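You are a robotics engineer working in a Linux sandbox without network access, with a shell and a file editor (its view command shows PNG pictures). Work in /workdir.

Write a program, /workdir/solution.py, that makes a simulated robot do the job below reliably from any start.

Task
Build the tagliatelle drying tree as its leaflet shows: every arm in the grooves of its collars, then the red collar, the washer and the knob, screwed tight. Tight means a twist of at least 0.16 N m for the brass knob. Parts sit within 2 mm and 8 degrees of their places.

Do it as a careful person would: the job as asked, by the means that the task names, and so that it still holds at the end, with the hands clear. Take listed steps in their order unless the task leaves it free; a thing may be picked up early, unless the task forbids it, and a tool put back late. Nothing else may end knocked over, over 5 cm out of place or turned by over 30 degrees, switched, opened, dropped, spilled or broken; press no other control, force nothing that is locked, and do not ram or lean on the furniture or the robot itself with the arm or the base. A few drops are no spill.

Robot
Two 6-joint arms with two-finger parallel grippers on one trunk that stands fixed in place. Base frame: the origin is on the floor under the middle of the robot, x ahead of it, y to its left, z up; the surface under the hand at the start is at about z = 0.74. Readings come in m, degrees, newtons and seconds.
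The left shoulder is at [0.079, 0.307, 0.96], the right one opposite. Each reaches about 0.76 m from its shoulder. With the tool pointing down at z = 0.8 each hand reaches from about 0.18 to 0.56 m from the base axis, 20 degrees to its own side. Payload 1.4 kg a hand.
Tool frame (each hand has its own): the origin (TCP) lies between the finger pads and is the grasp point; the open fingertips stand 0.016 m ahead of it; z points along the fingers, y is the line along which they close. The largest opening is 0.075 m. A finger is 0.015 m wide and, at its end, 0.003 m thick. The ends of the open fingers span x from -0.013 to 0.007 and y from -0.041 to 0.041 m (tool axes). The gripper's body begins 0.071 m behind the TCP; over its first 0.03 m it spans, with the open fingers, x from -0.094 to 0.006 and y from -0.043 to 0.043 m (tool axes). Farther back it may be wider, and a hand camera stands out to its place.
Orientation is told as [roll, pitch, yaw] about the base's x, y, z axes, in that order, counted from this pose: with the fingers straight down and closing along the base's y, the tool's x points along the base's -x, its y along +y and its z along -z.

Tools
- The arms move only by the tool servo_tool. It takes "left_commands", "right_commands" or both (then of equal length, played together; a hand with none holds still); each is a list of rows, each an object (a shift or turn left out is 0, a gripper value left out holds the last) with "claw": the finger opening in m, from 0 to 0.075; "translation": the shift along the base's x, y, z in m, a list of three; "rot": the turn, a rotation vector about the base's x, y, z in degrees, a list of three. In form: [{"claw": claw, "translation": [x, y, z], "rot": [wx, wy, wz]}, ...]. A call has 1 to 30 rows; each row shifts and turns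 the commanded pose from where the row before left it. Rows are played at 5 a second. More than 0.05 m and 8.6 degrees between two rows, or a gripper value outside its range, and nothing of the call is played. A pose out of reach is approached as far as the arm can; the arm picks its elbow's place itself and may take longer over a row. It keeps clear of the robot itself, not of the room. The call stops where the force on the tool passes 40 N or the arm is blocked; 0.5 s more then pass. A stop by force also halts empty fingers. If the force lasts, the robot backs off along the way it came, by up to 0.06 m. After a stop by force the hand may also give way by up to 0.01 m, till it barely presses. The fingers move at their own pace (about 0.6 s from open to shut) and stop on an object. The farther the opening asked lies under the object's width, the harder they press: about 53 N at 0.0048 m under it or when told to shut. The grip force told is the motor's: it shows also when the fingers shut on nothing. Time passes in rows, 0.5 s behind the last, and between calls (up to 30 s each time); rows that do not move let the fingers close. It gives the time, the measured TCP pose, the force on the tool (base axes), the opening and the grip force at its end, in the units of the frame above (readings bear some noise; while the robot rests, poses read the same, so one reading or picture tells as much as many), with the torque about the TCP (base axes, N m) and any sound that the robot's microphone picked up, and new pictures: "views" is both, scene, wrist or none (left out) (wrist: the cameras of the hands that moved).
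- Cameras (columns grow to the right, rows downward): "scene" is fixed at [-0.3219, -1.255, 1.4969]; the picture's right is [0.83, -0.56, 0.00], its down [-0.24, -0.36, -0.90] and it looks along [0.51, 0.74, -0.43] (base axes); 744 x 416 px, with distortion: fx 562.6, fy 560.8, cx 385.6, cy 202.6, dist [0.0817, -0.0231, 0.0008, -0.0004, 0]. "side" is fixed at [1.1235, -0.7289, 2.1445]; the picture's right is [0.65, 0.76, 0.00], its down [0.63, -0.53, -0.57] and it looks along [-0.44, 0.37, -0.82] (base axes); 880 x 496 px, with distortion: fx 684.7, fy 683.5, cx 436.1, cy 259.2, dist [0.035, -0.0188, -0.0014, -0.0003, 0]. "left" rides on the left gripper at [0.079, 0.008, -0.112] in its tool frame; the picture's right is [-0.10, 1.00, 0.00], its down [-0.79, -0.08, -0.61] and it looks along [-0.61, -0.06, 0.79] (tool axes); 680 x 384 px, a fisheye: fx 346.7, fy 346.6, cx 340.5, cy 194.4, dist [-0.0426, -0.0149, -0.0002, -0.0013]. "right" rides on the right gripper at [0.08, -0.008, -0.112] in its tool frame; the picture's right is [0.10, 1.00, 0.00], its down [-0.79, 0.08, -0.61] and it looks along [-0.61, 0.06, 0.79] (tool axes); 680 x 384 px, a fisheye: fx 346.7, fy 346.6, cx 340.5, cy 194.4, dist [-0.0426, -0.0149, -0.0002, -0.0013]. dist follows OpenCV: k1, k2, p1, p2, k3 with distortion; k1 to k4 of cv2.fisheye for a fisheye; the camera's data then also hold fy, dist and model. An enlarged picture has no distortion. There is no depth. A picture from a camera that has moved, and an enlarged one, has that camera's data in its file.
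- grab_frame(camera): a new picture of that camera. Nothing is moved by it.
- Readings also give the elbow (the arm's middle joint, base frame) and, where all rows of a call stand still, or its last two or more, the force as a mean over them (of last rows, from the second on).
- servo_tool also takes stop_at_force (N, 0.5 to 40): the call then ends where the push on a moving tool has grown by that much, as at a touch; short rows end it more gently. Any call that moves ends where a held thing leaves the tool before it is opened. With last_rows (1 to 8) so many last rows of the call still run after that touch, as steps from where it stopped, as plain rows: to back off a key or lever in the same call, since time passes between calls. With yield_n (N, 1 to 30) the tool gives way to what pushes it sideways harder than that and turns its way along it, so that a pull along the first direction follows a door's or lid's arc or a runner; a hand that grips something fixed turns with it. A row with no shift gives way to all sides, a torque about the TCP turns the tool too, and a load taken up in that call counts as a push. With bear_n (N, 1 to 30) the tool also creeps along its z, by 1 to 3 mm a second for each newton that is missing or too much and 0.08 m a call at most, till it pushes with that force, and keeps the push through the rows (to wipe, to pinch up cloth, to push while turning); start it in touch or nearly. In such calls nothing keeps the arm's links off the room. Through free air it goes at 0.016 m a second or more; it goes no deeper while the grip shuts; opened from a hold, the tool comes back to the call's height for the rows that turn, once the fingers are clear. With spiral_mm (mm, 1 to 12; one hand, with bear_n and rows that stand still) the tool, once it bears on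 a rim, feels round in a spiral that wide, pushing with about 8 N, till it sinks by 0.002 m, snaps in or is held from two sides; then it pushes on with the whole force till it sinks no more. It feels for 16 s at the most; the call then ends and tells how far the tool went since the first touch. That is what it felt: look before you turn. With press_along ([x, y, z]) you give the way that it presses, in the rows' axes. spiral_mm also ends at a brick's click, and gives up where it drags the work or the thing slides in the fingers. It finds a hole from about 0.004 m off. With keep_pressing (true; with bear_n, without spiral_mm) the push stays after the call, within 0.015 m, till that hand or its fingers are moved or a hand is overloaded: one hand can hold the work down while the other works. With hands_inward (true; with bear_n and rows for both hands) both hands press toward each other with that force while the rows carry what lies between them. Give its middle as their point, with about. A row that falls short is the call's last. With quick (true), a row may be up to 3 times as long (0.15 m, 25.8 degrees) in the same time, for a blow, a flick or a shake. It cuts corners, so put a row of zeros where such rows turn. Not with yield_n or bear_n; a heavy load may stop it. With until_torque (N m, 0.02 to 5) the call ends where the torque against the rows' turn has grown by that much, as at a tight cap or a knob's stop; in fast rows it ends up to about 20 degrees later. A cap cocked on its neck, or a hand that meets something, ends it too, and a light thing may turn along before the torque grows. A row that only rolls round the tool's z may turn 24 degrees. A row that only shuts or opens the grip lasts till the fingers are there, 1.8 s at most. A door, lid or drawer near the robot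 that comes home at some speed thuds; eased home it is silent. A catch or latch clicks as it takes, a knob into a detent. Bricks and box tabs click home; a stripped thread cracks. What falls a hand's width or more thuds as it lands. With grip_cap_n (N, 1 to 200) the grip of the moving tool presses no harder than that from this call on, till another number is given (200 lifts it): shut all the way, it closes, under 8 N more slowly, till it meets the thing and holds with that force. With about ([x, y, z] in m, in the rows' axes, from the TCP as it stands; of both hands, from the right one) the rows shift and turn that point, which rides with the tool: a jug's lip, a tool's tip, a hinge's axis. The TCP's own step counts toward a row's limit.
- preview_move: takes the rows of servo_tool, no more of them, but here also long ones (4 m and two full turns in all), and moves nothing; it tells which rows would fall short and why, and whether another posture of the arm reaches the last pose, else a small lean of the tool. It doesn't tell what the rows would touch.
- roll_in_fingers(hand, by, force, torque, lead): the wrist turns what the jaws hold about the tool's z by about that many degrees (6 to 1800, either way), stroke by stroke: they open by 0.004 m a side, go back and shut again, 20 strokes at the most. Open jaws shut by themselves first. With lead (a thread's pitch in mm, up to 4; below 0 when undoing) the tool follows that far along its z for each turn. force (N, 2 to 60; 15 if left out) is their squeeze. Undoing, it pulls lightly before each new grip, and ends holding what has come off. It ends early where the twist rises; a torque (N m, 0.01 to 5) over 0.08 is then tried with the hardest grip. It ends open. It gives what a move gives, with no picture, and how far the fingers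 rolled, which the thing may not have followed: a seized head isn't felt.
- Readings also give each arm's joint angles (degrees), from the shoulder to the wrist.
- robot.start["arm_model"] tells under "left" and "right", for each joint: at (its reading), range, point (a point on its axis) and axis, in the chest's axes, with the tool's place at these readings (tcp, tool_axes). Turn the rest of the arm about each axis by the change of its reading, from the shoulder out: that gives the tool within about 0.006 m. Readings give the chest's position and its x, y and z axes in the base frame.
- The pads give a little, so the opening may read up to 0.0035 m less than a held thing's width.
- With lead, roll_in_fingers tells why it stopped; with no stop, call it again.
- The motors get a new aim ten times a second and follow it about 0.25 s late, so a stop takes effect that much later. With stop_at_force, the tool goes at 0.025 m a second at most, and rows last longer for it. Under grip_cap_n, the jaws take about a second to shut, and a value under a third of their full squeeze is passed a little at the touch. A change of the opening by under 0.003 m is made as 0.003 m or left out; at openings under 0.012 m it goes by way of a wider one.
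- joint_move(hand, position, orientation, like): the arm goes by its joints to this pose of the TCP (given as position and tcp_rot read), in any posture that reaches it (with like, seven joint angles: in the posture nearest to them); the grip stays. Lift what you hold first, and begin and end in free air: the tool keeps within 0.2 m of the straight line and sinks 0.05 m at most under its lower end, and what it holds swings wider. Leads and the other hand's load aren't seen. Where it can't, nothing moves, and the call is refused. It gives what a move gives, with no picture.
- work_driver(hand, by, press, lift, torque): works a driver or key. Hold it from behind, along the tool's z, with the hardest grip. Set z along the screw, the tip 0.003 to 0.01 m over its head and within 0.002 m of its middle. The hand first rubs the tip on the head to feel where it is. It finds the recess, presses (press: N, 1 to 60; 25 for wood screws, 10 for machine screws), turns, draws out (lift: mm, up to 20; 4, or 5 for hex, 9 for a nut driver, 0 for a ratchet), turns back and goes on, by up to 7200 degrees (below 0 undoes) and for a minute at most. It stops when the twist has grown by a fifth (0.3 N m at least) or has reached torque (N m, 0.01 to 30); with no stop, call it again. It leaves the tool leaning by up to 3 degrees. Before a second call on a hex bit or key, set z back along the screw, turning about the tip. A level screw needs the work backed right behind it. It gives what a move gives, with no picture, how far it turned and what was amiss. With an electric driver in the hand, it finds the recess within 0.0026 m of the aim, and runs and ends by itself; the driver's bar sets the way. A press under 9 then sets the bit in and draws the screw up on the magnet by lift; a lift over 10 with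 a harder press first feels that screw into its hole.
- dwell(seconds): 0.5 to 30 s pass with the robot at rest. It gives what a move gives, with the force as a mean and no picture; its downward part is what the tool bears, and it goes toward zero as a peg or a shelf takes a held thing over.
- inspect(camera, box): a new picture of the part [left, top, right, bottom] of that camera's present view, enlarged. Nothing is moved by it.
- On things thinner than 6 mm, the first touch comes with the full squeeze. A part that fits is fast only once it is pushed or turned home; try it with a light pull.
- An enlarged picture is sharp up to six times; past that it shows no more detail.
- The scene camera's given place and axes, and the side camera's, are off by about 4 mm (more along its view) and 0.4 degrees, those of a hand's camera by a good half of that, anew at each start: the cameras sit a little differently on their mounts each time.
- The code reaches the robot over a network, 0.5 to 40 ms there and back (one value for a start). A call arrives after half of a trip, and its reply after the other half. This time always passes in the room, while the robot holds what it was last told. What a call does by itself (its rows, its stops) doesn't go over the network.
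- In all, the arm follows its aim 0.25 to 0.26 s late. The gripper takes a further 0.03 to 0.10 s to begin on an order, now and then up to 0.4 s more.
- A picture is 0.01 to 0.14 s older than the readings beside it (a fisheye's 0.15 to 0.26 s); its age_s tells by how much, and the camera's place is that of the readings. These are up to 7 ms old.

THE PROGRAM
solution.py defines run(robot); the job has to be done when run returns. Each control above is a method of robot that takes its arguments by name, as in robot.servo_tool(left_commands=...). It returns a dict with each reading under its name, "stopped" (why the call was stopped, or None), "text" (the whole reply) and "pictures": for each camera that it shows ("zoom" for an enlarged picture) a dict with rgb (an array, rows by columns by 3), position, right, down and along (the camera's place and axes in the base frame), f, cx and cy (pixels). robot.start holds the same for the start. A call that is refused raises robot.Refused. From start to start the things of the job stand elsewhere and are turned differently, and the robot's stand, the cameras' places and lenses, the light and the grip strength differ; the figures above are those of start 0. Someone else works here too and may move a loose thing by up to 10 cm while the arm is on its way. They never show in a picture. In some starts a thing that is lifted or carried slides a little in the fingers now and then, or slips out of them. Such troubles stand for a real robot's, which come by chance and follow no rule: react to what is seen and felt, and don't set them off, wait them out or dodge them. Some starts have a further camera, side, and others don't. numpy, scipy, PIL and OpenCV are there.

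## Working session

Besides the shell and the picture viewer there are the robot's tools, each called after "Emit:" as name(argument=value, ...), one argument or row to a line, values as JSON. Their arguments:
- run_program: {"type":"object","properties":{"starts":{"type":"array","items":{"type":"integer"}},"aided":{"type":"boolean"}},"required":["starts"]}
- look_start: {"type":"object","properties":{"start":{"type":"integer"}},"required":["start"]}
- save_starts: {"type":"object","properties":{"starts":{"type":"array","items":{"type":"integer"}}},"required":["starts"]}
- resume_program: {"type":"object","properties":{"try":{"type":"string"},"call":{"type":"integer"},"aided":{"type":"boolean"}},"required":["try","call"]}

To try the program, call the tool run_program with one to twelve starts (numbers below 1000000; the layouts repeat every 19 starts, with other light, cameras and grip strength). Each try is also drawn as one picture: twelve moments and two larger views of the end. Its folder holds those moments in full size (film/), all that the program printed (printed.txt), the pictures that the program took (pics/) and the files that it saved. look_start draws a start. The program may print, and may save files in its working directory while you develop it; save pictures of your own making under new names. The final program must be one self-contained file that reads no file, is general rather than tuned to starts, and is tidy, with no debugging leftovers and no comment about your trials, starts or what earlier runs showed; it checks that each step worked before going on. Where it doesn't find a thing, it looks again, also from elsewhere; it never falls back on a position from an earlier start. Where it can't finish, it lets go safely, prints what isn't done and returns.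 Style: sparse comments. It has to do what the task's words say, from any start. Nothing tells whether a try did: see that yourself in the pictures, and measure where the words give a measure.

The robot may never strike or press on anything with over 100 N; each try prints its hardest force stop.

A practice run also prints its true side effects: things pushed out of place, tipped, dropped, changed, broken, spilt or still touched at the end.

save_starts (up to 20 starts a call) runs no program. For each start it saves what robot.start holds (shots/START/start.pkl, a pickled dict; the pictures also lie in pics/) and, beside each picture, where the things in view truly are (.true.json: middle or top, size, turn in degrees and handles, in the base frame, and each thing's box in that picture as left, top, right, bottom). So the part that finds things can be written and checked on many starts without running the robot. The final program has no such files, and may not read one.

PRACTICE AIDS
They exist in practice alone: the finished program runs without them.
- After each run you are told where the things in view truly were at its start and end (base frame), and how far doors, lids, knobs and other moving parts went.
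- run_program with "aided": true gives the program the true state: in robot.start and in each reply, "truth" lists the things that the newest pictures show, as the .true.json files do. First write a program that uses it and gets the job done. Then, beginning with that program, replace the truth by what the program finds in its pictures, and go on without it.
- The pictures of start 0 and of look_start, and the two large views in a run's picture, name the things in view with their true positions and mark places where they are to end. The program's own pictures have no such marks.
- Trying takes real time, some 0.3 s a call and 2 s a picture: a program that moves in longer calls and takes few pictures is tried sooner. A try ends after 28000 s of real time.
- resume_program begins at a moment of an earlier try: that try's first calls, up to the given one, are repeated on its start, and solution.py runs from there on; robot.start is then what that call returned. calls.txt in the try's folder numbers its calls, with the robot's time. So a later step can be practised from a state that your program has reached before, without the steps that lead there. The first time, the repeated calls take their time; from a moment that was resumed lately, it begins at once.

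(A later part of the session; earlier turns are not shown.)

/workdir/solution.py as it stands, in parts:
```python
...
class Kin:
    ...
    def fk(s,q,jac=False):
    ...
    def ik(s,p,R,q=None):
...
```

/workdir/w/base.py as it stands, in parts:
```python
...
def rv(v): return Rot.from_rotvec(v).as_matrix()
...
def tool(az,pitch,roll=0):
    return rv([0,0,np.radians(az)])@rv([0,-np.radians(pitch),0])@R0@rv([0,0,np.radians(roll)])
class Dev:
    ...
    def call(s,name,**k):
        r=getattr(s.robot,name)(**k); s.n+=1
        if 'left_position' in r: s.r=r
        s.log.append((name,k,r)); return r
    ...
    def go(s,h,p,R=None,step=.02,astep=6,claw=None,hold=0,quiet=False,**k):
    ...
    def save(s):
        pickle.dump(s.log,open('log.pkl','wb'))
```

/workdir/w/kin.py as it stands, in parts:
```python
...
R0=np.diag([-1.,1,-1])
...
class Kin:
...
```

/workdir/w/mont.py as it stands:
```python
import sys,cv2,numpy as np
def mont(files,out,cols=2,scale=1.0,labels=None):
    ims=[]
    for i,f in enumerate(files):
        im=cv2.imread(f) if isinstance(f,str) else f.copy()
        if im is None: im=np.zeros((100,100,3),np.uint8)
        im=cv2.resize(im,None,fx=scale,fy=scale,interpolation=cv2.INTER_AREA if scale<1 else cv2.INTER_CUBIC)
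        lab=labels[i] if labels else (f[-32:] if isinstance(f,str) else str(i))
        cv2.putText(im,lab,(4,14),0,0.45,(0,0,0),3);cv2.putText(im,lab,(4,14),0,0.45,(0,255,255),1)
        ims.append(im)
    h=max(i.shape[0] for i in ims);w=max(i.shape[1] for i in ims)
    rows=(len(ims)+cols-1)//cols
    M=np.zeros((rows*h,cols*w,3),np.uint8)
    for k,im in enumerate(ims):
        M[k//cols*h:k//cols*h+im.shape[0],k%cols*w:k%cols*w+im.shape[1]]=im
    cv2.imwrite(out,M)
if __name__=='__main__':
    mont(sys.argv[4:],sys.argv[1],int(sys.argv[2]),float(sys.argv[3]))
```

View /workdir/w/m1.png

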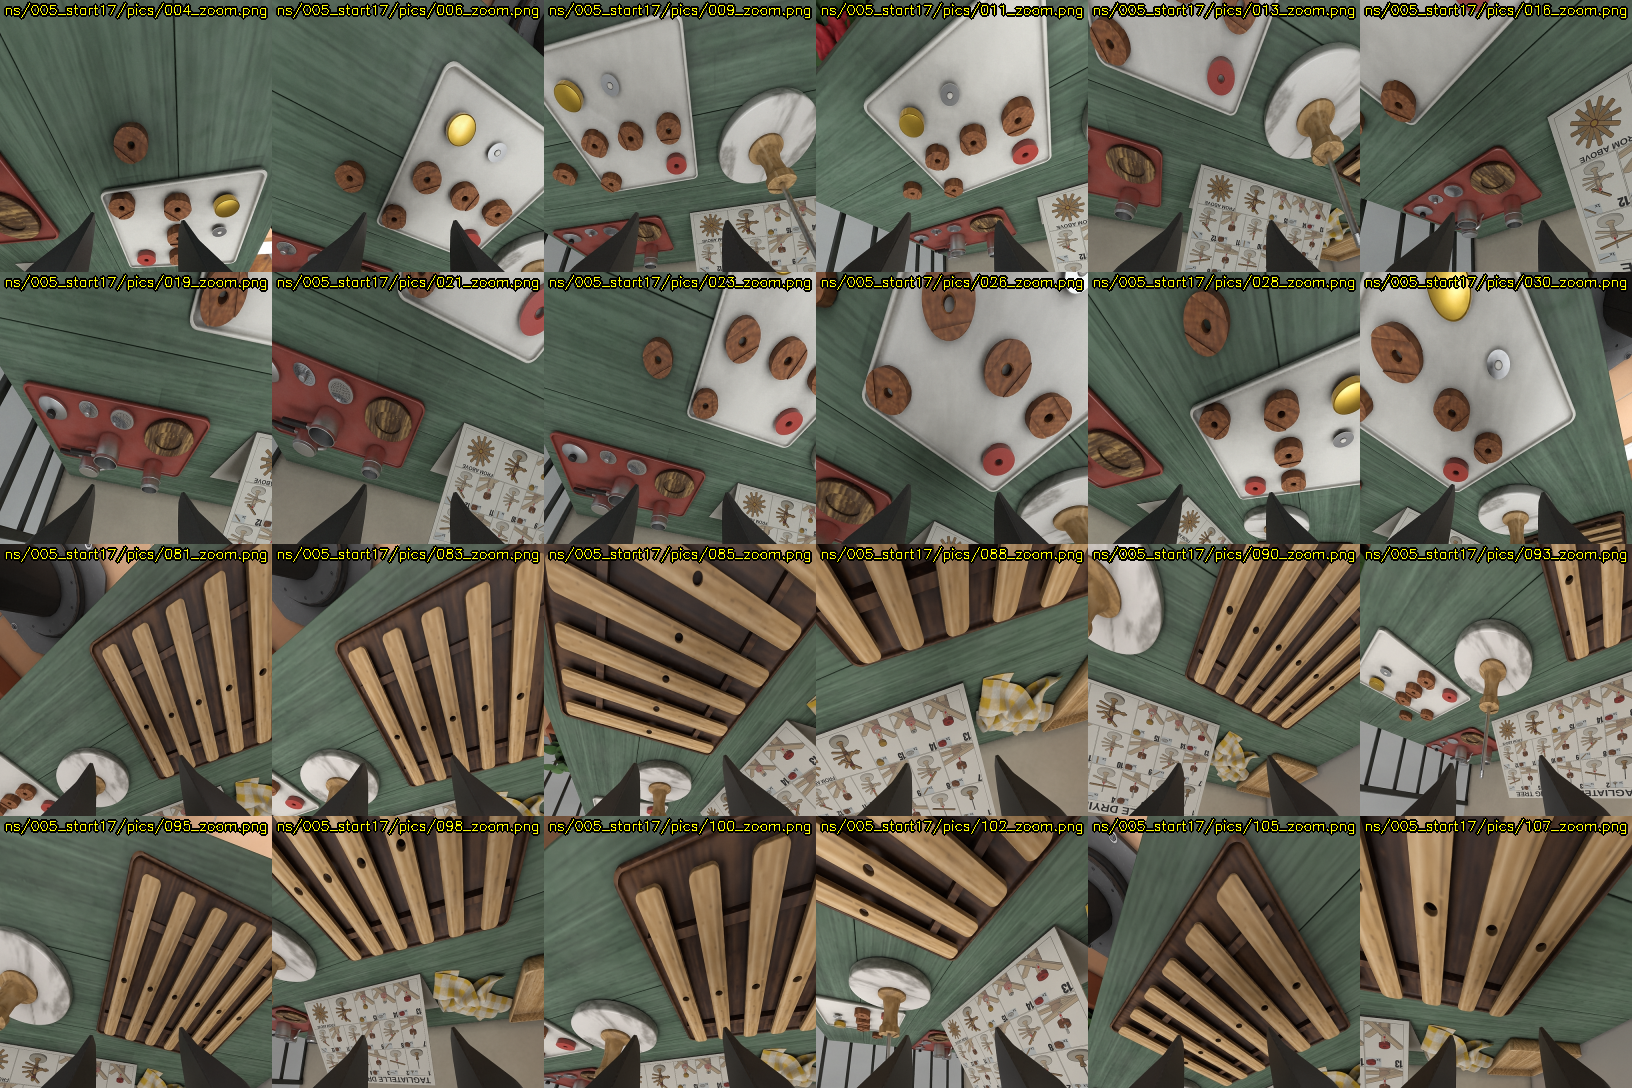

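```bash
cd /workdir; cat > w/sfm.py <<'E'
import sys; sys.path.insert(0,'/workdir/w')
from kin import *
import cv2,time
from scipy.optimize import least_squares
from scipy.sparse import lil_matrix
np.set_printoptions(precision=2,suppress=True,linewidth=200)
def logr(R): return Rot.from_matrix(R).as_rotvec()
def load(run):
    L=pickle.load(open(run+'/log.pkl','rb')); st=L[0][2]
    K={h:Kin(st['arm_model'][h],np.array(st['chest position'])) for h in('left','right')}
    V=[];last=st;prevq={h:K[h].at for h in K};qq={h:K[h].at for h in K}
    for n,a,r in L[1:]:
        if 'left_position' in r:
            last=r
            for h in K:
                q=np.radians(r[h+'_joint angles'])[[0,1,3,4,5,6]]
                if np.abs(q-qq[h]).max()>.02: prevq[h]=qq[h]
                qq[h]=q
        if n=='inspect':
            h=a['camera'];p=r['pictures']['zoom']
            Rc=Rot.from_matrix(np.array([p['right'],p['down'],p['along']]).T).as_matrix()
            tp=np.array(last[h+'_position']);tR=Rot.from_euler('xyz',last[h+'_tcp_rot'],degrees=True).as_matrix()@R0
            V.append(dict(h=h,img=p['rgb'],C=np.array(p['position']),R=Rc,f=p['f'],c=np.array([p['cx'],p['cy']]),q=qq[h],dq=qq[h]-prevq[h],tp=tp,tR=tR))
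    return st,K,V
def feats(v,sift,cl):
    g=cv2.cvtColor(v['img'],cv2.COLOR_RGB2GRAY)
    s=0.0007; C=v['C']; ext=.33
    fw=v['R'][:,2].copy(); fw[2]=0; c=C[:2]+fw[:2]*.2
    N=int(2*ext/s)
    A=np.array([[s,0,c[0]-ext-C[0]],[0,s,c[1]-ext-C[1]],[0,0,.745-C[2]]])
    Km=np.array([[v['f'],0,v['c'][0]],[0,v['f'],v['c'][1]],[0,0,1]])
    H=Km@v['R'].T@A
    o=cv2.warpPerspective(g,H,(N,N),flags=cv2.INTER_LINEAR|cv2.WARP_INVERSE_MAP)
    m0=np.full(g.shape,255,np.uint8); m0[:4]=0;m0[-4:]=0;m0[:,:4]=0;m0[:,-4:]=0
    m0[500:,:270]=0;m0[500:,410:]=0
    m=cv2.warpPerspective(m0,H,(N,N),flags=cv2.INTER_NEAREST|cv2.WARP_INVERSE_MAP)
    yy,xx=np.mgrid[:N,:N]; m[(H[2,0]*xx+H[2,1]*yy+H[2,2])<.02]=0
    m=cv2.erode(m,np.ones((9,9),np.uint8))
    k,d=sift.detectAndCompute(cl.apply(o),m)
    P=np.array([x.pt for x in k]).reshape(-1,2)
    uv=cv2.perspectiveTransform(P[None],H)[0] if len(k) else P
    W=P*s+c-ext
    k2,d2=sift.detectAndCompute(cl.apply(g),m0)
    return (uv,d,W),(np.array([x.pt for x in k2]),d2)
if __name__=='__main__':
    run=sys.argv[1]
    st,K,V=load(run)
    sift=cv2.SIFT_create(2500,contrastThreshold=.01,enable_precise_upscale=True);cl=cv2.createCLAHE(3,(8,8))
    t=time.time()
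    F=[feats(v,sift,cl) for v in V]; print(time.time()-t)
    bf=cv2.BFMatcher(); M=[]
    for i in range(len(V)):
        for j in range(i):
            A=[];B=[]
            for kind in (0,1):
                a,b=F[i][kind],F[j][kind]
                if a[1] is None or b[1] is None or len(b[1])<2: continue
                D=2-2*(a[1]/np.linalg.norm(a[1],axis=1)[:,None])@(b[1]/np.linalg.norm(b[1],axis=1)[:,None]).T
                o=np.argpartition(D,1,axis=1)[:,:2]; d=np.take_along_axis(D,o,1)
                ok=(d[:,0]<.55*d[:,1])&(D.argmin(0)[o[:,0]]==np.arange(len(D)))
                if kind==0: ok&=np.linalg.norm(a[2]-b[2][o[:,0]],axis=1)<.1
                A.append(a[0][ok]);B.append(b[0][o[ok,0]])
            A=(np.vstack(A)-V[i]['c'])/V[i]['f'];B=(np.vstack(B)-V[j]['c'])/V[j]['f']
            if len(A)<15: continue
            E,m=cv2.findEssentialMat(A,B,np.eye(3),cv2.RANSAC,.999,1.0/V[i]['f'])
            m=m[:,0]>0
            if m.sum()>=15 and m.mean()>.35: M.append((i,j,A[m],B[m]))
    print(time.time()-t,len(M),sum(len(m[2]) for m in M))
    cnt=np.zeros(len(V),int)
    for i,j,A,B in M: cnt[i]+=len(A);cnt[j]+=len(A)
    print(cnt)
    pickle.dump(M,open(run+'/M.pkl','wb'))
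E
for s in 17 8 5; do python3 w/sfm.py runs/005_start$s; done
```

```text
14.216140270233154
164.34321880340576 929 92436
[1128 2270 2764 2490 2770 2488 2998 2680 4158 2266 3546 2174 4761 3701 1923 3262 2324 2259 2452 2411 2435 1672 1354 4233 2447 4306 3232 2408 4102 3888 2621 2558 2510 4181 4089 5307 2708 5798 2252
 4668  478 1096 2367 3751 5975 2288 4482 2886 4027 2966 3094 1393 3942 4040 4158 2881 3157 3849 4645 1803]
12.850990533828735
174.30042839050293 605 60006
[1702 2211 3935 2902 4254 3768 4304 4836 5173 2767 2851 2907 5348 3841 1424 4700 2993 2243 3642 3674 2410 2076 1472 4997 2518 4756 3768 2230 4166 4598  577  497  375  617  819  811  742  987  166
  794  298  221  136  621 1182  429 1053  421 1061  673  356  357  428  875  735  334  110  809  788  274]
14.688124179840088
180.81095433235168 873 82147
[1305 1678 3651 3872 2087 3487 3558 3646 1527 1392 1799 1721 2839 2584 1227 1539 2266 1489 3776 3494 1978 1818 1097 3989 3164 2944 3601 1890 2811 2844 2068 1944 1722 4012 3729 4885 3087 5116 2343
 4159  619  908 1323 3904 4423 1807 5279 3438 3708 3047 2588  920 2683 4315 4508 2048  923 4058 3942 1715]
```

```bash
cd /workdir; cat > w/ba.py <<'E'
import sys; sys.path.insert(0,'/workdir/w')
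from sfm import *
import scipy.sparse as sp
def epi(A,B,t):
    n1=np.cross(B,t);n2=np.cross(t,A)
    n1=n1-A*(A*n1).sum(1)[:,None];n2=n2-B*(B*n2).sum(1)[:,None]
    return (np.cross(A,B)*t).sum(1)/np.sqrt((n1**2).sum(1)+(n2**2).sum(1)+1e-12)
run=sys.argv[1]
st,K,V=load(run); M=pickle.load(open(run+'/M.pkl','rb'))
rng=np.random.default_rng(0)
I=[];J=[];A=[];B=[]
for i,j,a,b in M:
    k=rng.permutation(len(a))[:80]
    I+=[i]*len(k);J+=[j]*len(k);A.append(a[k]);B.append(b[k])
I=np.array(I);J=np.array(J)
def un(a):
    a=np.c_[np.vstack(a),np.ones(len(I))];return a/np.linalg.norm(a,axis=1)[:,None]
a=un(A);b=un(B)
C=np.array([v['C'] for v in V]);R=np.array([v['R'] for v in V]);C0=C.copy();Rr=R.copy();n=len(V)
for it,s in enumerate([40,20,20,10,10,5,5,3,3,2,2,1,1,.6,.6,.4,.4,.4,.4,.4,.4]):
    A=np.einsum('nij,nj->ni',R[I],a);B=np.einsum('nij,nj->ni',R[J],b);t=C[J]-C[I]
    r=epi(A,B,t);Jm=np.zeros((len(I),12));h=1e-6
    for k in range(3):
        e=np.eye(3)[k]*h
        Jm[:,k]=(epi(A+np.cross(e,A),B,t)-r)/h;Jm[:,6+k]=(epi(A,B+np.cross(e,B),t)-r)/h
        Jm[:,9+k]=(epi(A,B,t+e)-r)/h;Jm[:,3+k]=-Jm[:,9+k]
    sg=s/430;w=1/(1+(r/sg)**2)/sg
    cols=np.c_[I[:,None]*6+np.arange(6),J[:,None]*6+np.arange(6)]
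    S=sp.csr_matrix(((Jm*w[:,None]).ravel(),cols.ravel(),np.arange(len(I)+1)*12),shape=(len(I),6*n))
    H=(S.T@S).toarray();g=S.T@(r*w)
    pw=np.tile([1/.05**2]*3+[1/.01**2]*3,n);pr=np.c_[logr(R@Rr.transpose(0,2,1)),C-C0].ravel()
    d=-np.linalg.solve(H+np.diag(pw),g+pw*pr).reshape(n,6)
    R=rv(d[:,:3])@R;C=C+d[:,3:]
print('median px',np.median(np.abs(r))*430,'inl',np.mean(np.abs(r)<1/430))
cov=np.sqrt(np.diag(np.linalg.inv(H+np.diag(pw)))).reshape(n,6)
pickle.dump((C,R),open(run+'/poses.pkl','wb'))
if len(sys.argv)>2:
  for i in range(0,n,3): print(V[i]['h'],np.degrees(V[i]['q']).round(0),(C[i]-C0[i])*1e3,np.degrees(logr(R[i]@Rr[i].T)))
E
python3 w/ba.py runs/005_start17 v;python3 w/ba.py runs/005_start8;python3 w/ba.py runs/005_start5
cat > w/kfit.py <<'E'
import sys; sys.path.insert(0,'/workdir/w')
from sfm import *
def grav(k,q):
    p,R,J,P=k.fk(q,True); A=J[3:].T
    ms=[(1.2,(P[1]+P[2])/2,1),(1.0,(P[2]+P[3])/2,2),(.45,(P[3]+P[4])/2,3),(.4,P[5],4),(.6,p-R[:,2]*.08-R[:,0]*.044,5)]
    tau=np.zeros(6)
    for m,c,l in ms:
        for j in range(l+1): tau[j]+=A[j]@np.cross(c-P[j],[0,0,-9.81*m])
    return tau
for run in sys.argv[1:]:
  st,K,V=load(run);C,R=pickle.load(open(run+'/poses.pkl','rb'))
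  for h in('right','left'):
    k=K[h];idx=[i for i,v in enumerate(V) if v['h']==h]
    Q=np.array([k.ik(V[i]['tp'],V[i]['tR'],V[i]['q'])[0] for i in idx]);DQ=np.array([V[i]['dq'] for i in idx])
    G=np.array([grav(k,q) for q in Q])
    Rm=Rot.from_matrix([V[i]['tR'].T@V[i]['R'] for i in idx]).mean().as_matrix();Cm=np.mean([V[i]['tR'].T@(V[i]['C']-V[i]['tp']) for i in idx],0)
    def res(x,mask,full=False):
        y=np.zeros(37);y[mask]=x
        out=[];jr=[]
        for n,i in enumerate(idx):
            q=Q[n]+y[13:19]+y[19:25]*G[n]+y[25:31]*np.sign(DQ[n])+y[31:37]*np.tanh(G[n]/.03)
            p,Rt,J,_=k.fk(q,True)
            c=p+Rt@(Cm+y[7:10]);Rc=Rt@rv(y[10:13])@Rm
            W=rv(y[:3]);ct=W@(C[i]-[.4,0,.9])*(1+y[6])+[.4,0,.9]+y[3:6]
            e=np.r_[ct-c,logr(W@R[i]@Rc.T)]
            out.append(np.r_[e[:3]*1e3,np.degrees(e[3:])*4])
            J[:3]+=np.cross(J[3:].T,c-p).T;jr.append(np.degrees(np.linalg.solve(J,e)))
        if full: return np.array(out),y,np.array(jr)
        return np.r_[np.ravel(out),y[7:10]/.003*.5,y[10:13]/.005*.5,y[13:]/.05*.5]
    for name,mask in(('offs',list(range(19))),('+grav',list(range(25))),('+gback',list(range(25))+list(range(31,37))),('+all',list(range(37)))):
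        s=least_squares(res,np.zeros(len(mask)),args=(mask,),loss='soft_l1',x_scale=.01)
        o,y,jr=res(s.x,mask,True)
        print(run,h,name,'rms mm',o[:,:3].std(0),'deg',o[:,3:].std(0)/4,'joint res',jr.std(0))
    print('  world',np.degrees(y[:3]),y[3:6]*1e3,y[6],'cam',y[7:10]*1e3,np.degrees(y[10:13]))
    print('  offs',np.degrees(y[13:19]),'grav',np.degrees(y[19:25]),'back',np.degrees(y[25:31]),'gback',np.degrees(y[31:37]), 'G',G.mean(0))
E
python3 w/kfit.py runs/005_start17 runs/005_start5
```

```text
median px 0.13552680886103424 inl 0.9659054068657469
right [-10.  30.  87.  60.  79. -81.] [ 0.22  0.7  -0.88] [-1.17 -1.08  1.66]
right [ 17.  -9. 123.  46. 109.  51.] [-4.35  1.09  1.43] [-0.69 -0.6   1.66]
right [-6. 25. 79. 42. 92. -7.] [-3.35 -1.63 -3.03] [-1.65 -0.36  0.85]
right [ 10.  46.  64.  64.  88. -19.] [-2.92 -0.26 -4.13] [-0.47 -1.14  1.8 ]
right [-0. 28. 74. 61. 90. 13.] [-3.47 -0.73 -4.64] [-1.16 -0.88  1.76]
right [ 0. 23. 84. 37. 92. -5.] [-3.25 -2.59 -2.66] [-1.45 -0.72  0.86]
right [ 19.  13.  98.  62.  82. -57.] [3.35 2.15 1.35] [-0.42 -1.56  1.59]
right [-3. 48. 57. 75. 89. 42.] [-8.72  1.37 -6.81] [-0.8  -0.94  2.21]
right [ 15.  29.  80.  52.  67. -47.] [ 1.47 -0.17 -1.17] [-0.78 -1.93  1.04]
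right [ -8.   9. 112.  53.  69. -77.] [2.22 0.91 2.56] [-1.42 -1.43  1.65]
left [20. 23. 82. 74. 90. -7.] [3.23 0.78 1.21] [-0.94  1.05 -0.41]
left [ 13.  20. 106.   9. 101.  -3.] [-2.25  2.9   0.96] [-0.02  1.24 -1.15]
left [15. 17. 90. 65. 95. 34.] [ 0.93 -0.53  4.23] [-0.75  1.38 -0.96]
left [ -4.  30.  81.  53.  53. -56.] [ 0.51 -0.18 -1.05] [-0.64  0.2  -0.56]
left [-28.   8. 121.  34.  48. -72.] [ 1.02 -1.18  3.22] [-0.57 -0.34 -0.49]
left [ 21.   9. 111.  46.  83. -13.] [1.45 1.3  3.  ] [-0.7   0.89 -0.65]
left [ -6.  10. 112.  32.  70. -23.] [ 0.1  -0.02  2.72] [-0.4   0.46 -0.96]
left [ -8.  12. 109.  50.  81. -34.] [ 2.13 -0.19  3.07] [-0.85  0.47 -0.66]
left [  6.  -1. 113.  44.  87. -17.] [ 1.7  -0.25  3.33] [-0.49  0.84 -1.02]
left [-3. 11. 87. 45. 98.  2.] [0.38 0.31 1.59] [-0.35  1.05 -1.03]
median px 0.13899691584358764 inl 0.9174783472951867
median px 0.13991765772918963 inl 0.9588416416572475
runs/005_start17 right offs rms mm [0.36 0.73 0.37] deg [0.11 0.11 0.16] joint res [0.12 0.1  0.12 0.12 0.13 0.1 ]
runs/005_start17 right +grav rms mm [0.35 0.69 0.25] deg [0.07 0.07 0.15] joint res [0.11 0.11 0.16 0.11 0.08 0.08]
runs/005_start17 right +gback rms mm [0.34 0.67 0.24] deg [0.07 0.07 0.15] joint res [0.11 0.11 0.16 0.12 0.08 0.08]
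runs/005_start17 right +all rms mm [0.22 0.49 0.2 ] deg [0.04 0.06 0.1 ] joint res [0.08 0.09 0.15 0.11 0.05 0.05]
  world [-0.52 -0.56 -0.23] [12.79 -3.63 -8.93] 0.011366572323134603 cam [ 1.27 -2.13 -0.29] [ 0.06 -0.06  0.02]
  offs [-0.04  0.4  -0.01 -2.67  1.15 -1.84] grav [ 0.    0.03  0.02  0.31  0.77 -0.  ] back [-0.1  -0.03 -0.03 -0.03 -0.09 -0.07] gback [-0.    0.4  -0.01  0.03  0.05 -0.1 ] G [0.   8.12 5.18 0.47 0.05 0.  ]
runs/005_start17 left offs rms mm [0.33 0.61 0.32] deg [0.09 0.1  0.13] joint res [0.12 0.11 0.13 0.11 0.13 0.07]
runs/005_start17 left +grav rms mm [0.26 0.57 0.24] deg [0.07 0.07 0.12] joint res [0.11 0.1  0.13 0.11 0.09 0.07]
runs/005_start17 left +gback rms mm [0.26 0.58 0.24] deg [0.06 0.06 0.12] joint res [0.11 0.09 0.12 0.1  0.08 0.07]
runs/005_start17 left +all rms mm [0.2  0.27 0.19] deg [0.03 0.05 0.06] joint res [0.06 0.07 0.1  0.08 0.05 0.05]
  world [-0.33 -0.54 -0.28] [ 0.39 -3.6  -4.09] 0.011356402192875734 cam [ 1.54  1.06 -1.56] [-0.31 -0.12 -0.01]
  offs [-0.    0.22  0.03 -0.21 -1.58 -0.76] grav [-0.    0.04 -0.02  0.3   0.49  0.  ] back [-0.13 -0.04  0.   -0.01 -0.09 -0.05] gback [ 0.    0.22  0.03 -0.2   0.03  0.06] G [ 0.    7.23  5.27  0.62  0.09 -0.  ]
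runs/005_start5 right offs rms mm [0.35 0.82 0.96] deg [0.14 0.15 0.18] joint res [0.15 0.13 0.32 0.3  0.15 0.12]
runs/005_start5 right +grav rms mm [0.41 0.79 0.77] deg [0.1  0.09 0.17] joint res [0.14 0.13 0.3  0.21 0.11 0.11]
runs/005_start5 right +gback rms mm [0.38 0.77 0.79] deg [0.11 0.08 0.17] joint res [0.14 0.13 0.3  0.22 0.11 0.11]
runs/005_start5 right +all rms mm [0.39 0.41 0.53] deg [0.06 0.09 0.1 ] joint res [0.08 0.14 0.29 0.22 0.06 0.07]
  world [0.53 2.03 0.67] [-21.24   0.13  -1.11] -0.001470873160076837 cam [-2.86  1.27  5.76] [-0.03 -0.06 -0.02]
  offs [-0.04  0.36  0.4   4.9   1.26  0.18] grav [-0.    0.04 -0.13  0.67  0.86 -0.  ] back [-0.13 -0.09  0.01 -0.   -0.12 -0.09] gback [-0.    0.36  0.4   0.45  0.02 -0.17] G [ 0.    7.8   5.21  0.48  0.07 -0.  ]
runs/005_start5 left offs rms mm [0.35 0.55 0.36] deg [0.13 0.11 0.18] joint res [0.11 0.1  0.17 0.16 0.16 0.12]
runs/005_start5 left +grav rms mm [0.34 0.53 0.29] deg [0.1  0.06 0.16] joint res [0.11 0.1  0.19 0.16 0.13 0.12]
runs/005_start5 left +gback rms mm [0.33 0.53 0.29] deg [0.1  0.06 0.16] joint res [0.11 0.1  0.19 0.16 0.12 0.12]
runs/005_start5 left +all rms mm [0.25 0.39 0.3 ] deg [0.05 0.06 0.09] joint res [0.07 0.08 0.16 0.15 0.06 0.08]
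  world [0.33 1.41 1.33] [16.2  10.16 -5.19] -0.006999347154191783 cam [ 0.38  2.98 -2.35] [ 0.08 -0.23 -0.05]
  offs [ 0.03  0.26  0.18 -1.71  2.59 -0.03] grav [ 0.    0.03 -0.09  0.37  0.34 -0.  ] back [-0.11 -0.03 -0.01 -0.01 -0.16 -0.1 ] gback [ 0.    0.26  0.18 -1.7  -0.01 -0.01] G [ 0.    7.21  5.27  0.62  0.1  -0.  ]
```

```bash
cd /workdir; cat > w/ba2.py <<'E'
import sys; sys.path.insert(0,'/workdir/w')
from sfm import *
import scipy.sparse as sp
from scipy.sparse.csgraph import connected_components
run=sys.argv[1]
st,K,V=load(run); M=pickle.load(open(run+'/M.pkl','rb'));C,R=pickle.load(open(run+'/poses.pkl','rb'))
ids={};E=[]
def un(a): a=np.c_[a,np.ones(len(a))];return a/np.linalg.norm(a,axis=1)[:,None]
for i,j,a,b in M:
    A=un(a)@R[i].T;B=un(b)@R[j].T;t=C[j]-C[i];n=np.cross(A,t);e=np.abs((n*B).sum(1))/np.linalg.norm(n,axis=1)
    for x,y in zip(a[e<2/430],b[e<2/430]):
        E.append((ids.setdefault((i,)+tuple(x.round(6)),len(ids)),ids.setdefault((j,)+tuple(y.round(6)),len(ids))))
E=np.array(E);O=np.array(list(ids));nc,lab=connected_components(sp.coo_matrix((np.ones(len(E)),E.T),shape=(len(O),)*2),directed=False)
cnt=np.bincount(lab);ok=cnt[lab]>=3;O=O[ok];lab=np.unique(lab[ok],return_inverse=True)[1];I=O[:,0].astype(int);n=len(V);m=lab.max()+1
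d=np.einsum('nij,nj->ni',R[I],un(O[:,1:]));P=np.eye(3)-d[:,:,None]*d[:,None,:]
H=np.zeros((m,3,3));g=np.zeros((m,3));np.add.at(H,lab,P);np.add.at(g,lab,np.einsum('nij,nj->ni',P,C[I]))
X=np.linalg.solve(H+1e-9*np.eye(3),g[:,:,None])[:,:,0]
good=np.linalg.eigvalsh(H)[:,0]>.02
C0=C.copy()
def skew(v):
    S=np.zeros((len(v),3,3));S[:,0,1]=-v[:,2];S[:,0,2]=v[:,1];S[:,1,2]=-v[:,0];return S-S.transpose(0,2,1)
for s in [10,5,3,2,1,1,.7,.7,.5,.5,.5,.5]:
    D=X[lab]-C[I];x=np.einsum('nji,nj->ni',R[I],D);r=(x[:,:2]/x[:,2:]-O[:,1:])*430
    Jp=np.zeros((len(I),2,3));Jp[:,0,0]=Jp[:,1,1]=1/x[:,2];Jp[:,:,2]=-x[:,:2]/x[:,2:]**2;Jp=430*Jp@R[I].transpose(0,2,1)
    e=np.linalg.norm(r,axis=1);w=good[lab]*(x[:,2]>.03)/(1+(e/s)**2)/s
    Jp=Jp*w[:,None,None];Jc=np.concatenate([Jp@skew(D),-Jp],2);rw=(r*w[:,None]).ravel()
    Sc=sp.csr_matrix((Jc.ravel(),np.repeat(I[:,None]*6+np.arange(6),2,0).ravel(),np.arange(2*len(I)+1)*6),shape=(2*len(I),6*n))
    Sp=sp.csr_matrix((Jp.ravel(),np.repeat(lab[:,None]*3+np.arange(3),2,0).ravel(),np.arange(2*len(I)+1)*3),shape=(2*len(I),3*m))
    Hp=np.zeros((m,3,3));np.add.at(Hp,lab,Jp.transpose(0,2,1)@Jp);Hi=sp.bsr_matrix((np.linalg.inv(Hp+100*np.eye(3)),np.arange(m),np.arange(m+1)))
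    W=Sc.T@Sp;Hc=(Sc.T@Sc-W@Hi@W.T).toarray()+100*np.eye(6*n);gp=Sp.T@rw
    dc=-np.linalg.solve(Hc,Sc.T@rw-W@(Hi@gp));dp=-Hi@(gp+W.T@dc);dc=dc.reshape(n,6)
    R=rv(dc[:,:3])@R;C=C+dc[:,3:];X=X+dp.reshape(m,3)
print('med',np.median(e[good[lab]]),'moved',np.abs(C-C0).max(0)*1e3)
bad=np.zeros(m);np.maximum.at(bad,lab,e);X=X[good&(bad<1.5)]
best=0;rng=np.random.default_rng(0);Y=X[np.abs(X[:,2]-.74)<.03]
for _ in range(3000):
    p=Y[rng.integers(len(Y),size=3)];nn=np.cross(p[1]-p[0],p[2]-p[0]);nn/=np.linalg.norm(nn)+1e-12
    k=np.abs((Y-p[0])@nn)<.0005
    if k.sum()>best:best=k.sum();kk=k
for _ in range(3):
    c=Y[kk].mean(0);nn=np.linalg.svd(Y[kk]-c,full_matrices=False)[2][2];nn*=np.sign(nn[2]);kk=np.abs((Y-c)@nn)<.0006
print(best,len(Y),c,nn,Y[kk].std(0))
W=rv(np.cross(nn,[0,0,1]));c2=np.r_[c[:2],.74];X=(X-c)@W.T+c2;C=(C-c)@W.T+c2;R=W@R
h=np.histogram(X[:,2],np.arange(.7365,.78,.001))[0];print(dict(zip(range(737,780),h.tolist())))
pickle.dump((C,R),open(run+'/poses2.pkl','wb'))
# orthophotos
out=[]
for z in(.765,):
    acc=np.zeros((1100,2400,3));ws=np.zeros((1100,2400))
    for v,c,r in zip(V,C,R):
        A=np.array([[0,-.0005,.8-c[0]],[-.0005,0,.6-c[1]],[0,0,z-c[2]]]);Hh=np.array([[v['f'],0,v['c'][0]],[0,v['f'],v['c'][1]],[0,0,1]])@r.T@A
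        o=cv2.warpPerspective(v['img'],Hh,(2400,1100),flags=cv2.INTER_LINEAR|cv2.WARP_INVERSE_MAP);m0=np.ones((680,680),np.float32);m0[480:]=0
        mk=cv2.warpPerspective(m0,Hh,(2400,1100),flags=cv2.INTER_LINEAR|cv2.WARP_INVERSE_MAP);yy,xx=np.mgrid[:1100,:2400]
        dd=(.8-.0005*yy-c[0])**2+(.6-.0005*xx-c[1])**2+(z-c[2])**2;w=mk*(Hh[2,0]*xx+Hh[2,1]*yy+Hh[2,2]>.02)*((c[2]-z)**2/dd)**6
        acc+=o*w[:,:,None];ws+=w
    cv2.imwrite(run+'/ortho.png',(acc/(ws[:,:,None]+1e-12))[:,:,::-1])
E
python3 w/ba2.py runs/005_start17; python3 w/ba2.py runs/005_start5
```

```text
med 0.25247127081863885 moved [0.63 0.29 0.47]
4417 4417 [0.66 0.03 0.74] [0.03 0.   1.  ] [0.12 0.3  0.  ]
{737: 42, 738: 8, 739: 8, 740: 20, 741: 90, 742: 33, 743: 26, 744: 44, 745: 43, 746: 177, 747: 181, 748: 43, 749: 83, 750: 27, 751: 100, 752: 260, 753: 63, 754: 150, 755: 422, 756: 114, 757: 26, 758: 20, 759: 22, 760: 20, 761: 24, 762: 23, 763: 15, 764: 13, 765: 20, 766: 17, 767: 21, 768: 20, 769: 13, 770: 13, 771: 21, 772: 16, 773: 14, 774: 8, 775: 15, 776: 24, 777: 14, 778: 16, 779: 6}
med 0.2582269109245666 moved [0.55 0.59 0.5 ]
4018 4018 [0.63 0.11 0.75] [-0.02  0.01  1.  ] [0.17 0.2  0.01]
{737: 47, 738: 24, 739: 15, 740: 18, 741: 25, 742: 27, 743: 22, 744: 24, 745: 22, 746: 27, 747: 57, 748: 58, 749: 39, 750: 48, 751: 30, 752: 28, 753: 24, 754: 237, 755: 219, 756: 297, 757: 287, 758: 100, 759: 28, 760: 13, 761: 14, 762: 10, 763: 21, 764: 19, 765: 7, 766: 9, 767: 9, 768: 17, 769: 9, 770: 9, 771: 9, 772: 10, 773: 8, 774: 5, 775: 0, 776: 7, 777: 6, 778: 8, 779: 5}[ WARN:0@7.450] global loadsave.cpp:1063 imwrite_ Unsupported depth image for selected encoder is fallbacked to CV_8U.
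[ WARN:0@7.236] global loadsave.cpp:1063 imwrite_ Unsupported depth image for selected encoder is fallbacked to CV_8U.
```

View /workdir/runs/005_start17/ortho.png

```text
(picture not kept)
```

```bash
cd /workdir; sed -i 's/k=np.abs((Y-p\[0\])@nn)<.0005/k=(np.abs((Y-p[0])@nn)<.0005)\&(abs(nn[2])>.99)/' w/ba2.py; python3 w/ba2.py runs/005_start17 2>&1 | head -3; python3 w/ba2.py runs/005_start5 2>&1 | head -3
cat > w/e4.py <<'E'
def proj(pic,X):
    d=np.array(X)-pic['position']; x,y,z=d@pic['right'],d@pic['down'],d@pic['along']
    r=np.hypot(x,y); th=np.arctan2(r,z); k=pic['dist']; t=th*(1+k[0]*th**2+k[1]*th**4+k[2]*th**6+k[3]*th**8)
    return np.array([pic['cx']+pic['f']*t*x/r,pic['cy']+pic['fy']*t*y/r])
def run(robot):
    D=Dev(robot)
    def z(h,*box):
        D.call('inspect',camera=h,box=list(box))
    try:
        z('right',230,90,450,200); z('left',230,90,450,200)
        D.go('right',[.37,-.15,.93],tool(20,35))
        D.go('right',[.43,-.04,.88],tool(40,45),hold=6)
        z('right',140,0,540,60);z('right',280,90,400,200);z('right',280,0,400,60)
        D.go('right',[.43,-.04,.93],tool(40,45),hold=6)
        z('right',140,0,540,60);z('right',280,0,400,100)
        D.go('right',[.43,-.04,1.01],tool(40,45),hold=6)
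        z('right',140,0,540,60);z('right',290,120,390,220)
        D.go('right',[.37,-.15,.93],tool(20,35))
        D.go('right',[.33,-.297,.80],tool(0,50),hold=6)
        z('right',140,0,540,60);z('right',280,0,400,120)
        D.go('right',[.33,-.297,.785],tool(0,55),hold=6)
        z('right',280,30,400,150)
        D.go('right',[.33,-.297,.85],tool(0,40))
        D.go('right',[.36,-.167,.80],tool(0,50),hold=6)
        z('right',280,30,400,150)
        D.go('right',[.36,-.167,.85],tool(0,30))
        D.go('right',[.36,-.05,1.1],tool(0,50),hold=6)
        D.go('left',[.32,.10,1.10],tool(-90,50),hold=6)
        z('left',190,50,490,250)
    finally: D.save()
E
cat w/base.py w/e4.py > solution.py
```

```text
[ WARN:0@7.845] global loadsave.cpp:1063 imwrite_ Unsupported depth image for selected encoder is fallbacked to CV_8U.
med 0.25247127081863885 moved [0.63 0.29 0.47]
1308 4417 [0.51 0.01 0.74] [ 0.03 -0.    1.  ] [0.13 0.23 0.  ]
[ WARN:0@6.785] global loadsave.cpp:1063 imwrite_ Unsupported depth image for selected encoder is fallbacked to CV_8U.
med 0.2582269109245666 moved [0.55 0.59 0.5 ]
1227 4018 [0.52 0.03 0.74] [-0.01  0.01  1.  ] [0.13 0.26 0.  ]
```

Emit:
run_program(
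  starts=[17],
)

```text
start 17: the program ran to its end; ended at 33 s after 26 calls; force stops 0; side effects: none; picture: runs/006_start17/film.png
truly, at the start (base frame, m): marble tree foot middle [0.48, 0.004, 0.876], turned 76.0 degrees; drying arm middle [0.449, 0.421, 0.761], turned -6.0 degrees; drying arm middle [0.444, 0.373, 0.761], turned -6.0 degrees; drying arm middle [0.44, 0.325, 0.761], turned -6.0 degrees; drying arm middle [0.435, 0.278, 0.761], turned -6.0 degrees; drying arm middle [0.43, 0.23, 0.761], turned -6.0 degrees; drying arm middle [0.426, 0.182, 0.761], turned -6.0 degrees; grooved collar middle [0.467, -0.407, 0.751], turned 115.0 degrees; grooved collar middle [0.502, -0.319, 0.756], turned 9.0 degrees; grooved collar middle [0.415, -0.167, 0.756], turned -110.0 degrees; grooved collar middle [0.415, -0.235, 0.756], turned -15.0 degrees; grooved collar middle [0.415, -0.303, 0.756], turned -60.0 degrees; red top collar middle [0.487, -0.167, 0.752], turned -70.0 degrees; wide washer middle [0.343, -0.235, 0.755], turned -90.0 degrees; brass knob middle [0.343, -0.297, 0.756], turned -90.0 degrees; collar tray middle [0.415, -0.235, 0.748], turned -90.0 degrees
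truly, at the end (base frame, m): marble tree foot middle [0.48, 0.004, 0.876], turned 76.0 degrees; drying arm middle [0.449, 0.421, 0.761], turned -6.0 degrees; drying arm middle [0.444, 0.373, 0.761], turned -6.0 degrees; drying arm middle [0.44, 0.325, 0.761], turned -6.0 degrees; drying arm middle [0.435, 0.278, 0.761], turned -6.0 degrees; drying arm middle [0.43, 0.23, 0.761], turned -6.0 degrees; drying arm middle [0.426, 0.182, 0.761], turned -6.0 degrees; grooved collar middle [0.467, -0.407, 0.751], turned 115.0 degrees; grooved collar middle [0.502, -0.319, 0.756], turned 9.0 degrees; grooved collar middle [0.415, -0.167, 0.756], turned -110.0 degrees; grooved collar middle [0.415, -0.235, 0.756], turned -15.0 degrees; grooved collar middle [0.415, -0.303, 0.756], turned -60.0 degrees; red top collar middle [0.487, -0.167, 0.752], turned -70.0 degrees; wide washer middle [0.343, -0.235, 0.755], turned -90.0 degrees; brass knob middle [0.343, -0.297, 0.756], turned -90.0 degrees; collar tray middle [0.415, -0.235, 0.748], turned -90.0 degrees
3 right t 2.1 cmd [ 0.37 -0.15  0.93] err mm [-8.9  0.1 -5.5] deg [-0.5  3.2 -0.8] F [5.0, 3.5, 1.2] M [0.01, 0.14, -0.04] o 0.075 
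4 right t 5.2 cmd [ 0.43 -0.04  0.88] err mm [-4.5 -6.6 -1.5] deg [-0.6  1.  -1.3] F [-5.2, -3.6, 0.9] M [-0.05, 0.08, -0.11] o 0.075 
8 right t 7.7 cmd [ 0.43 -0.04  0.93] err mm [ -0.9  -3.4 -11.2] deg [-0.6  0.8 -1.1] F [0.3, -1.2, -4.1] M [0.07, -0.12, -0.02] o 0.075 
11 right t 10.3 cmd [ 0.43 -0.04  1.01] err mm [ -0.1  -2.6 -11.8] deg [-0.6  0.9 -1. ] F [-0.5, 0.2, -3.4] M [0.08, -0.12, -0.04] o 0.075 
14 right t 12.7 cmd [ 0.37 -0.15  0.93] err mm [-3.   2.4 -2.3] deg [-0.5  1.4  1.4] F [4.9, 2.7, 0.7] M [-0.03, 0.12, 0.1] o 0.075 
15 right t 16.6 cmd [ 0.33  -0.297  0.8  ] err mm [ 1.4 -0.5  2. ] deg [ 0.2  0.2 -0.3] F [-0.6, 2.2, 4.4] M [0.01, 0.14, -0.08] o 0.075 
18 right t 17.4 cmd [ 0.33  -0.297  0.785] err mm [-5.4 -0.6 -2.4] deg [ 0.2  4.1 -0.3] F [0.7, 1.3, 3.7] M [0.07, 0.09, -0.1] o 0.075 
20 right t 18.8 cmd [ 0.33  -0.297  0.85 ] err mm [10.2 -0.3  6.9] deg [-0.  -1.6 -0.3] F [-0.2, 1.9, -3.2] M [0.01, -0.11, -0.07] o 0.075 
21 right t 22.2 cmd [ 0.36  -0.167  0.8  ] err mm [-4.5 -3.2  1.5] deg [-0.4  2.4  0.6] F [-2.2, -2.7, 1.6] M [-0.03, 0.11, 0.11] o 0.075 
23 right t 23.6 cmd [ 0.36  -0.167  0.85 ] err mm [9.5 0.4 2.9] deg [-0.2 -1.5 -0. ] F [-1.2, 0.2, -1.6] M [-0.05, -0.1, 0.05] o 0.075 
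24 right t 28.1 cmd [ 0.36 -0.05  1.1 ] err mm [-0.8  0.2  4.9] deg [0.5 1.4 0.4] F [-0.9, -2.5, -2.4] M [0.03, 0.06, 0.13] o 0.075 
25 left t 33.2 cmd [0.32 0.1  1.1 ] err mm [-2.2  0.5 -2.5] deg [ 0.7 -0.3  0.3] F [-5.5, -1.0, -5.9] M [0.07, -0.06, 0.06] o 0.075
```

```bash
cd /workdir; python3 w/mont.py w/m1.png 3 0.9 $(ls runs/006*/pics/*zoom*.png | sed -n '1p;4,5p;7p;9p;11,14p')
```

```text
(no output)
```

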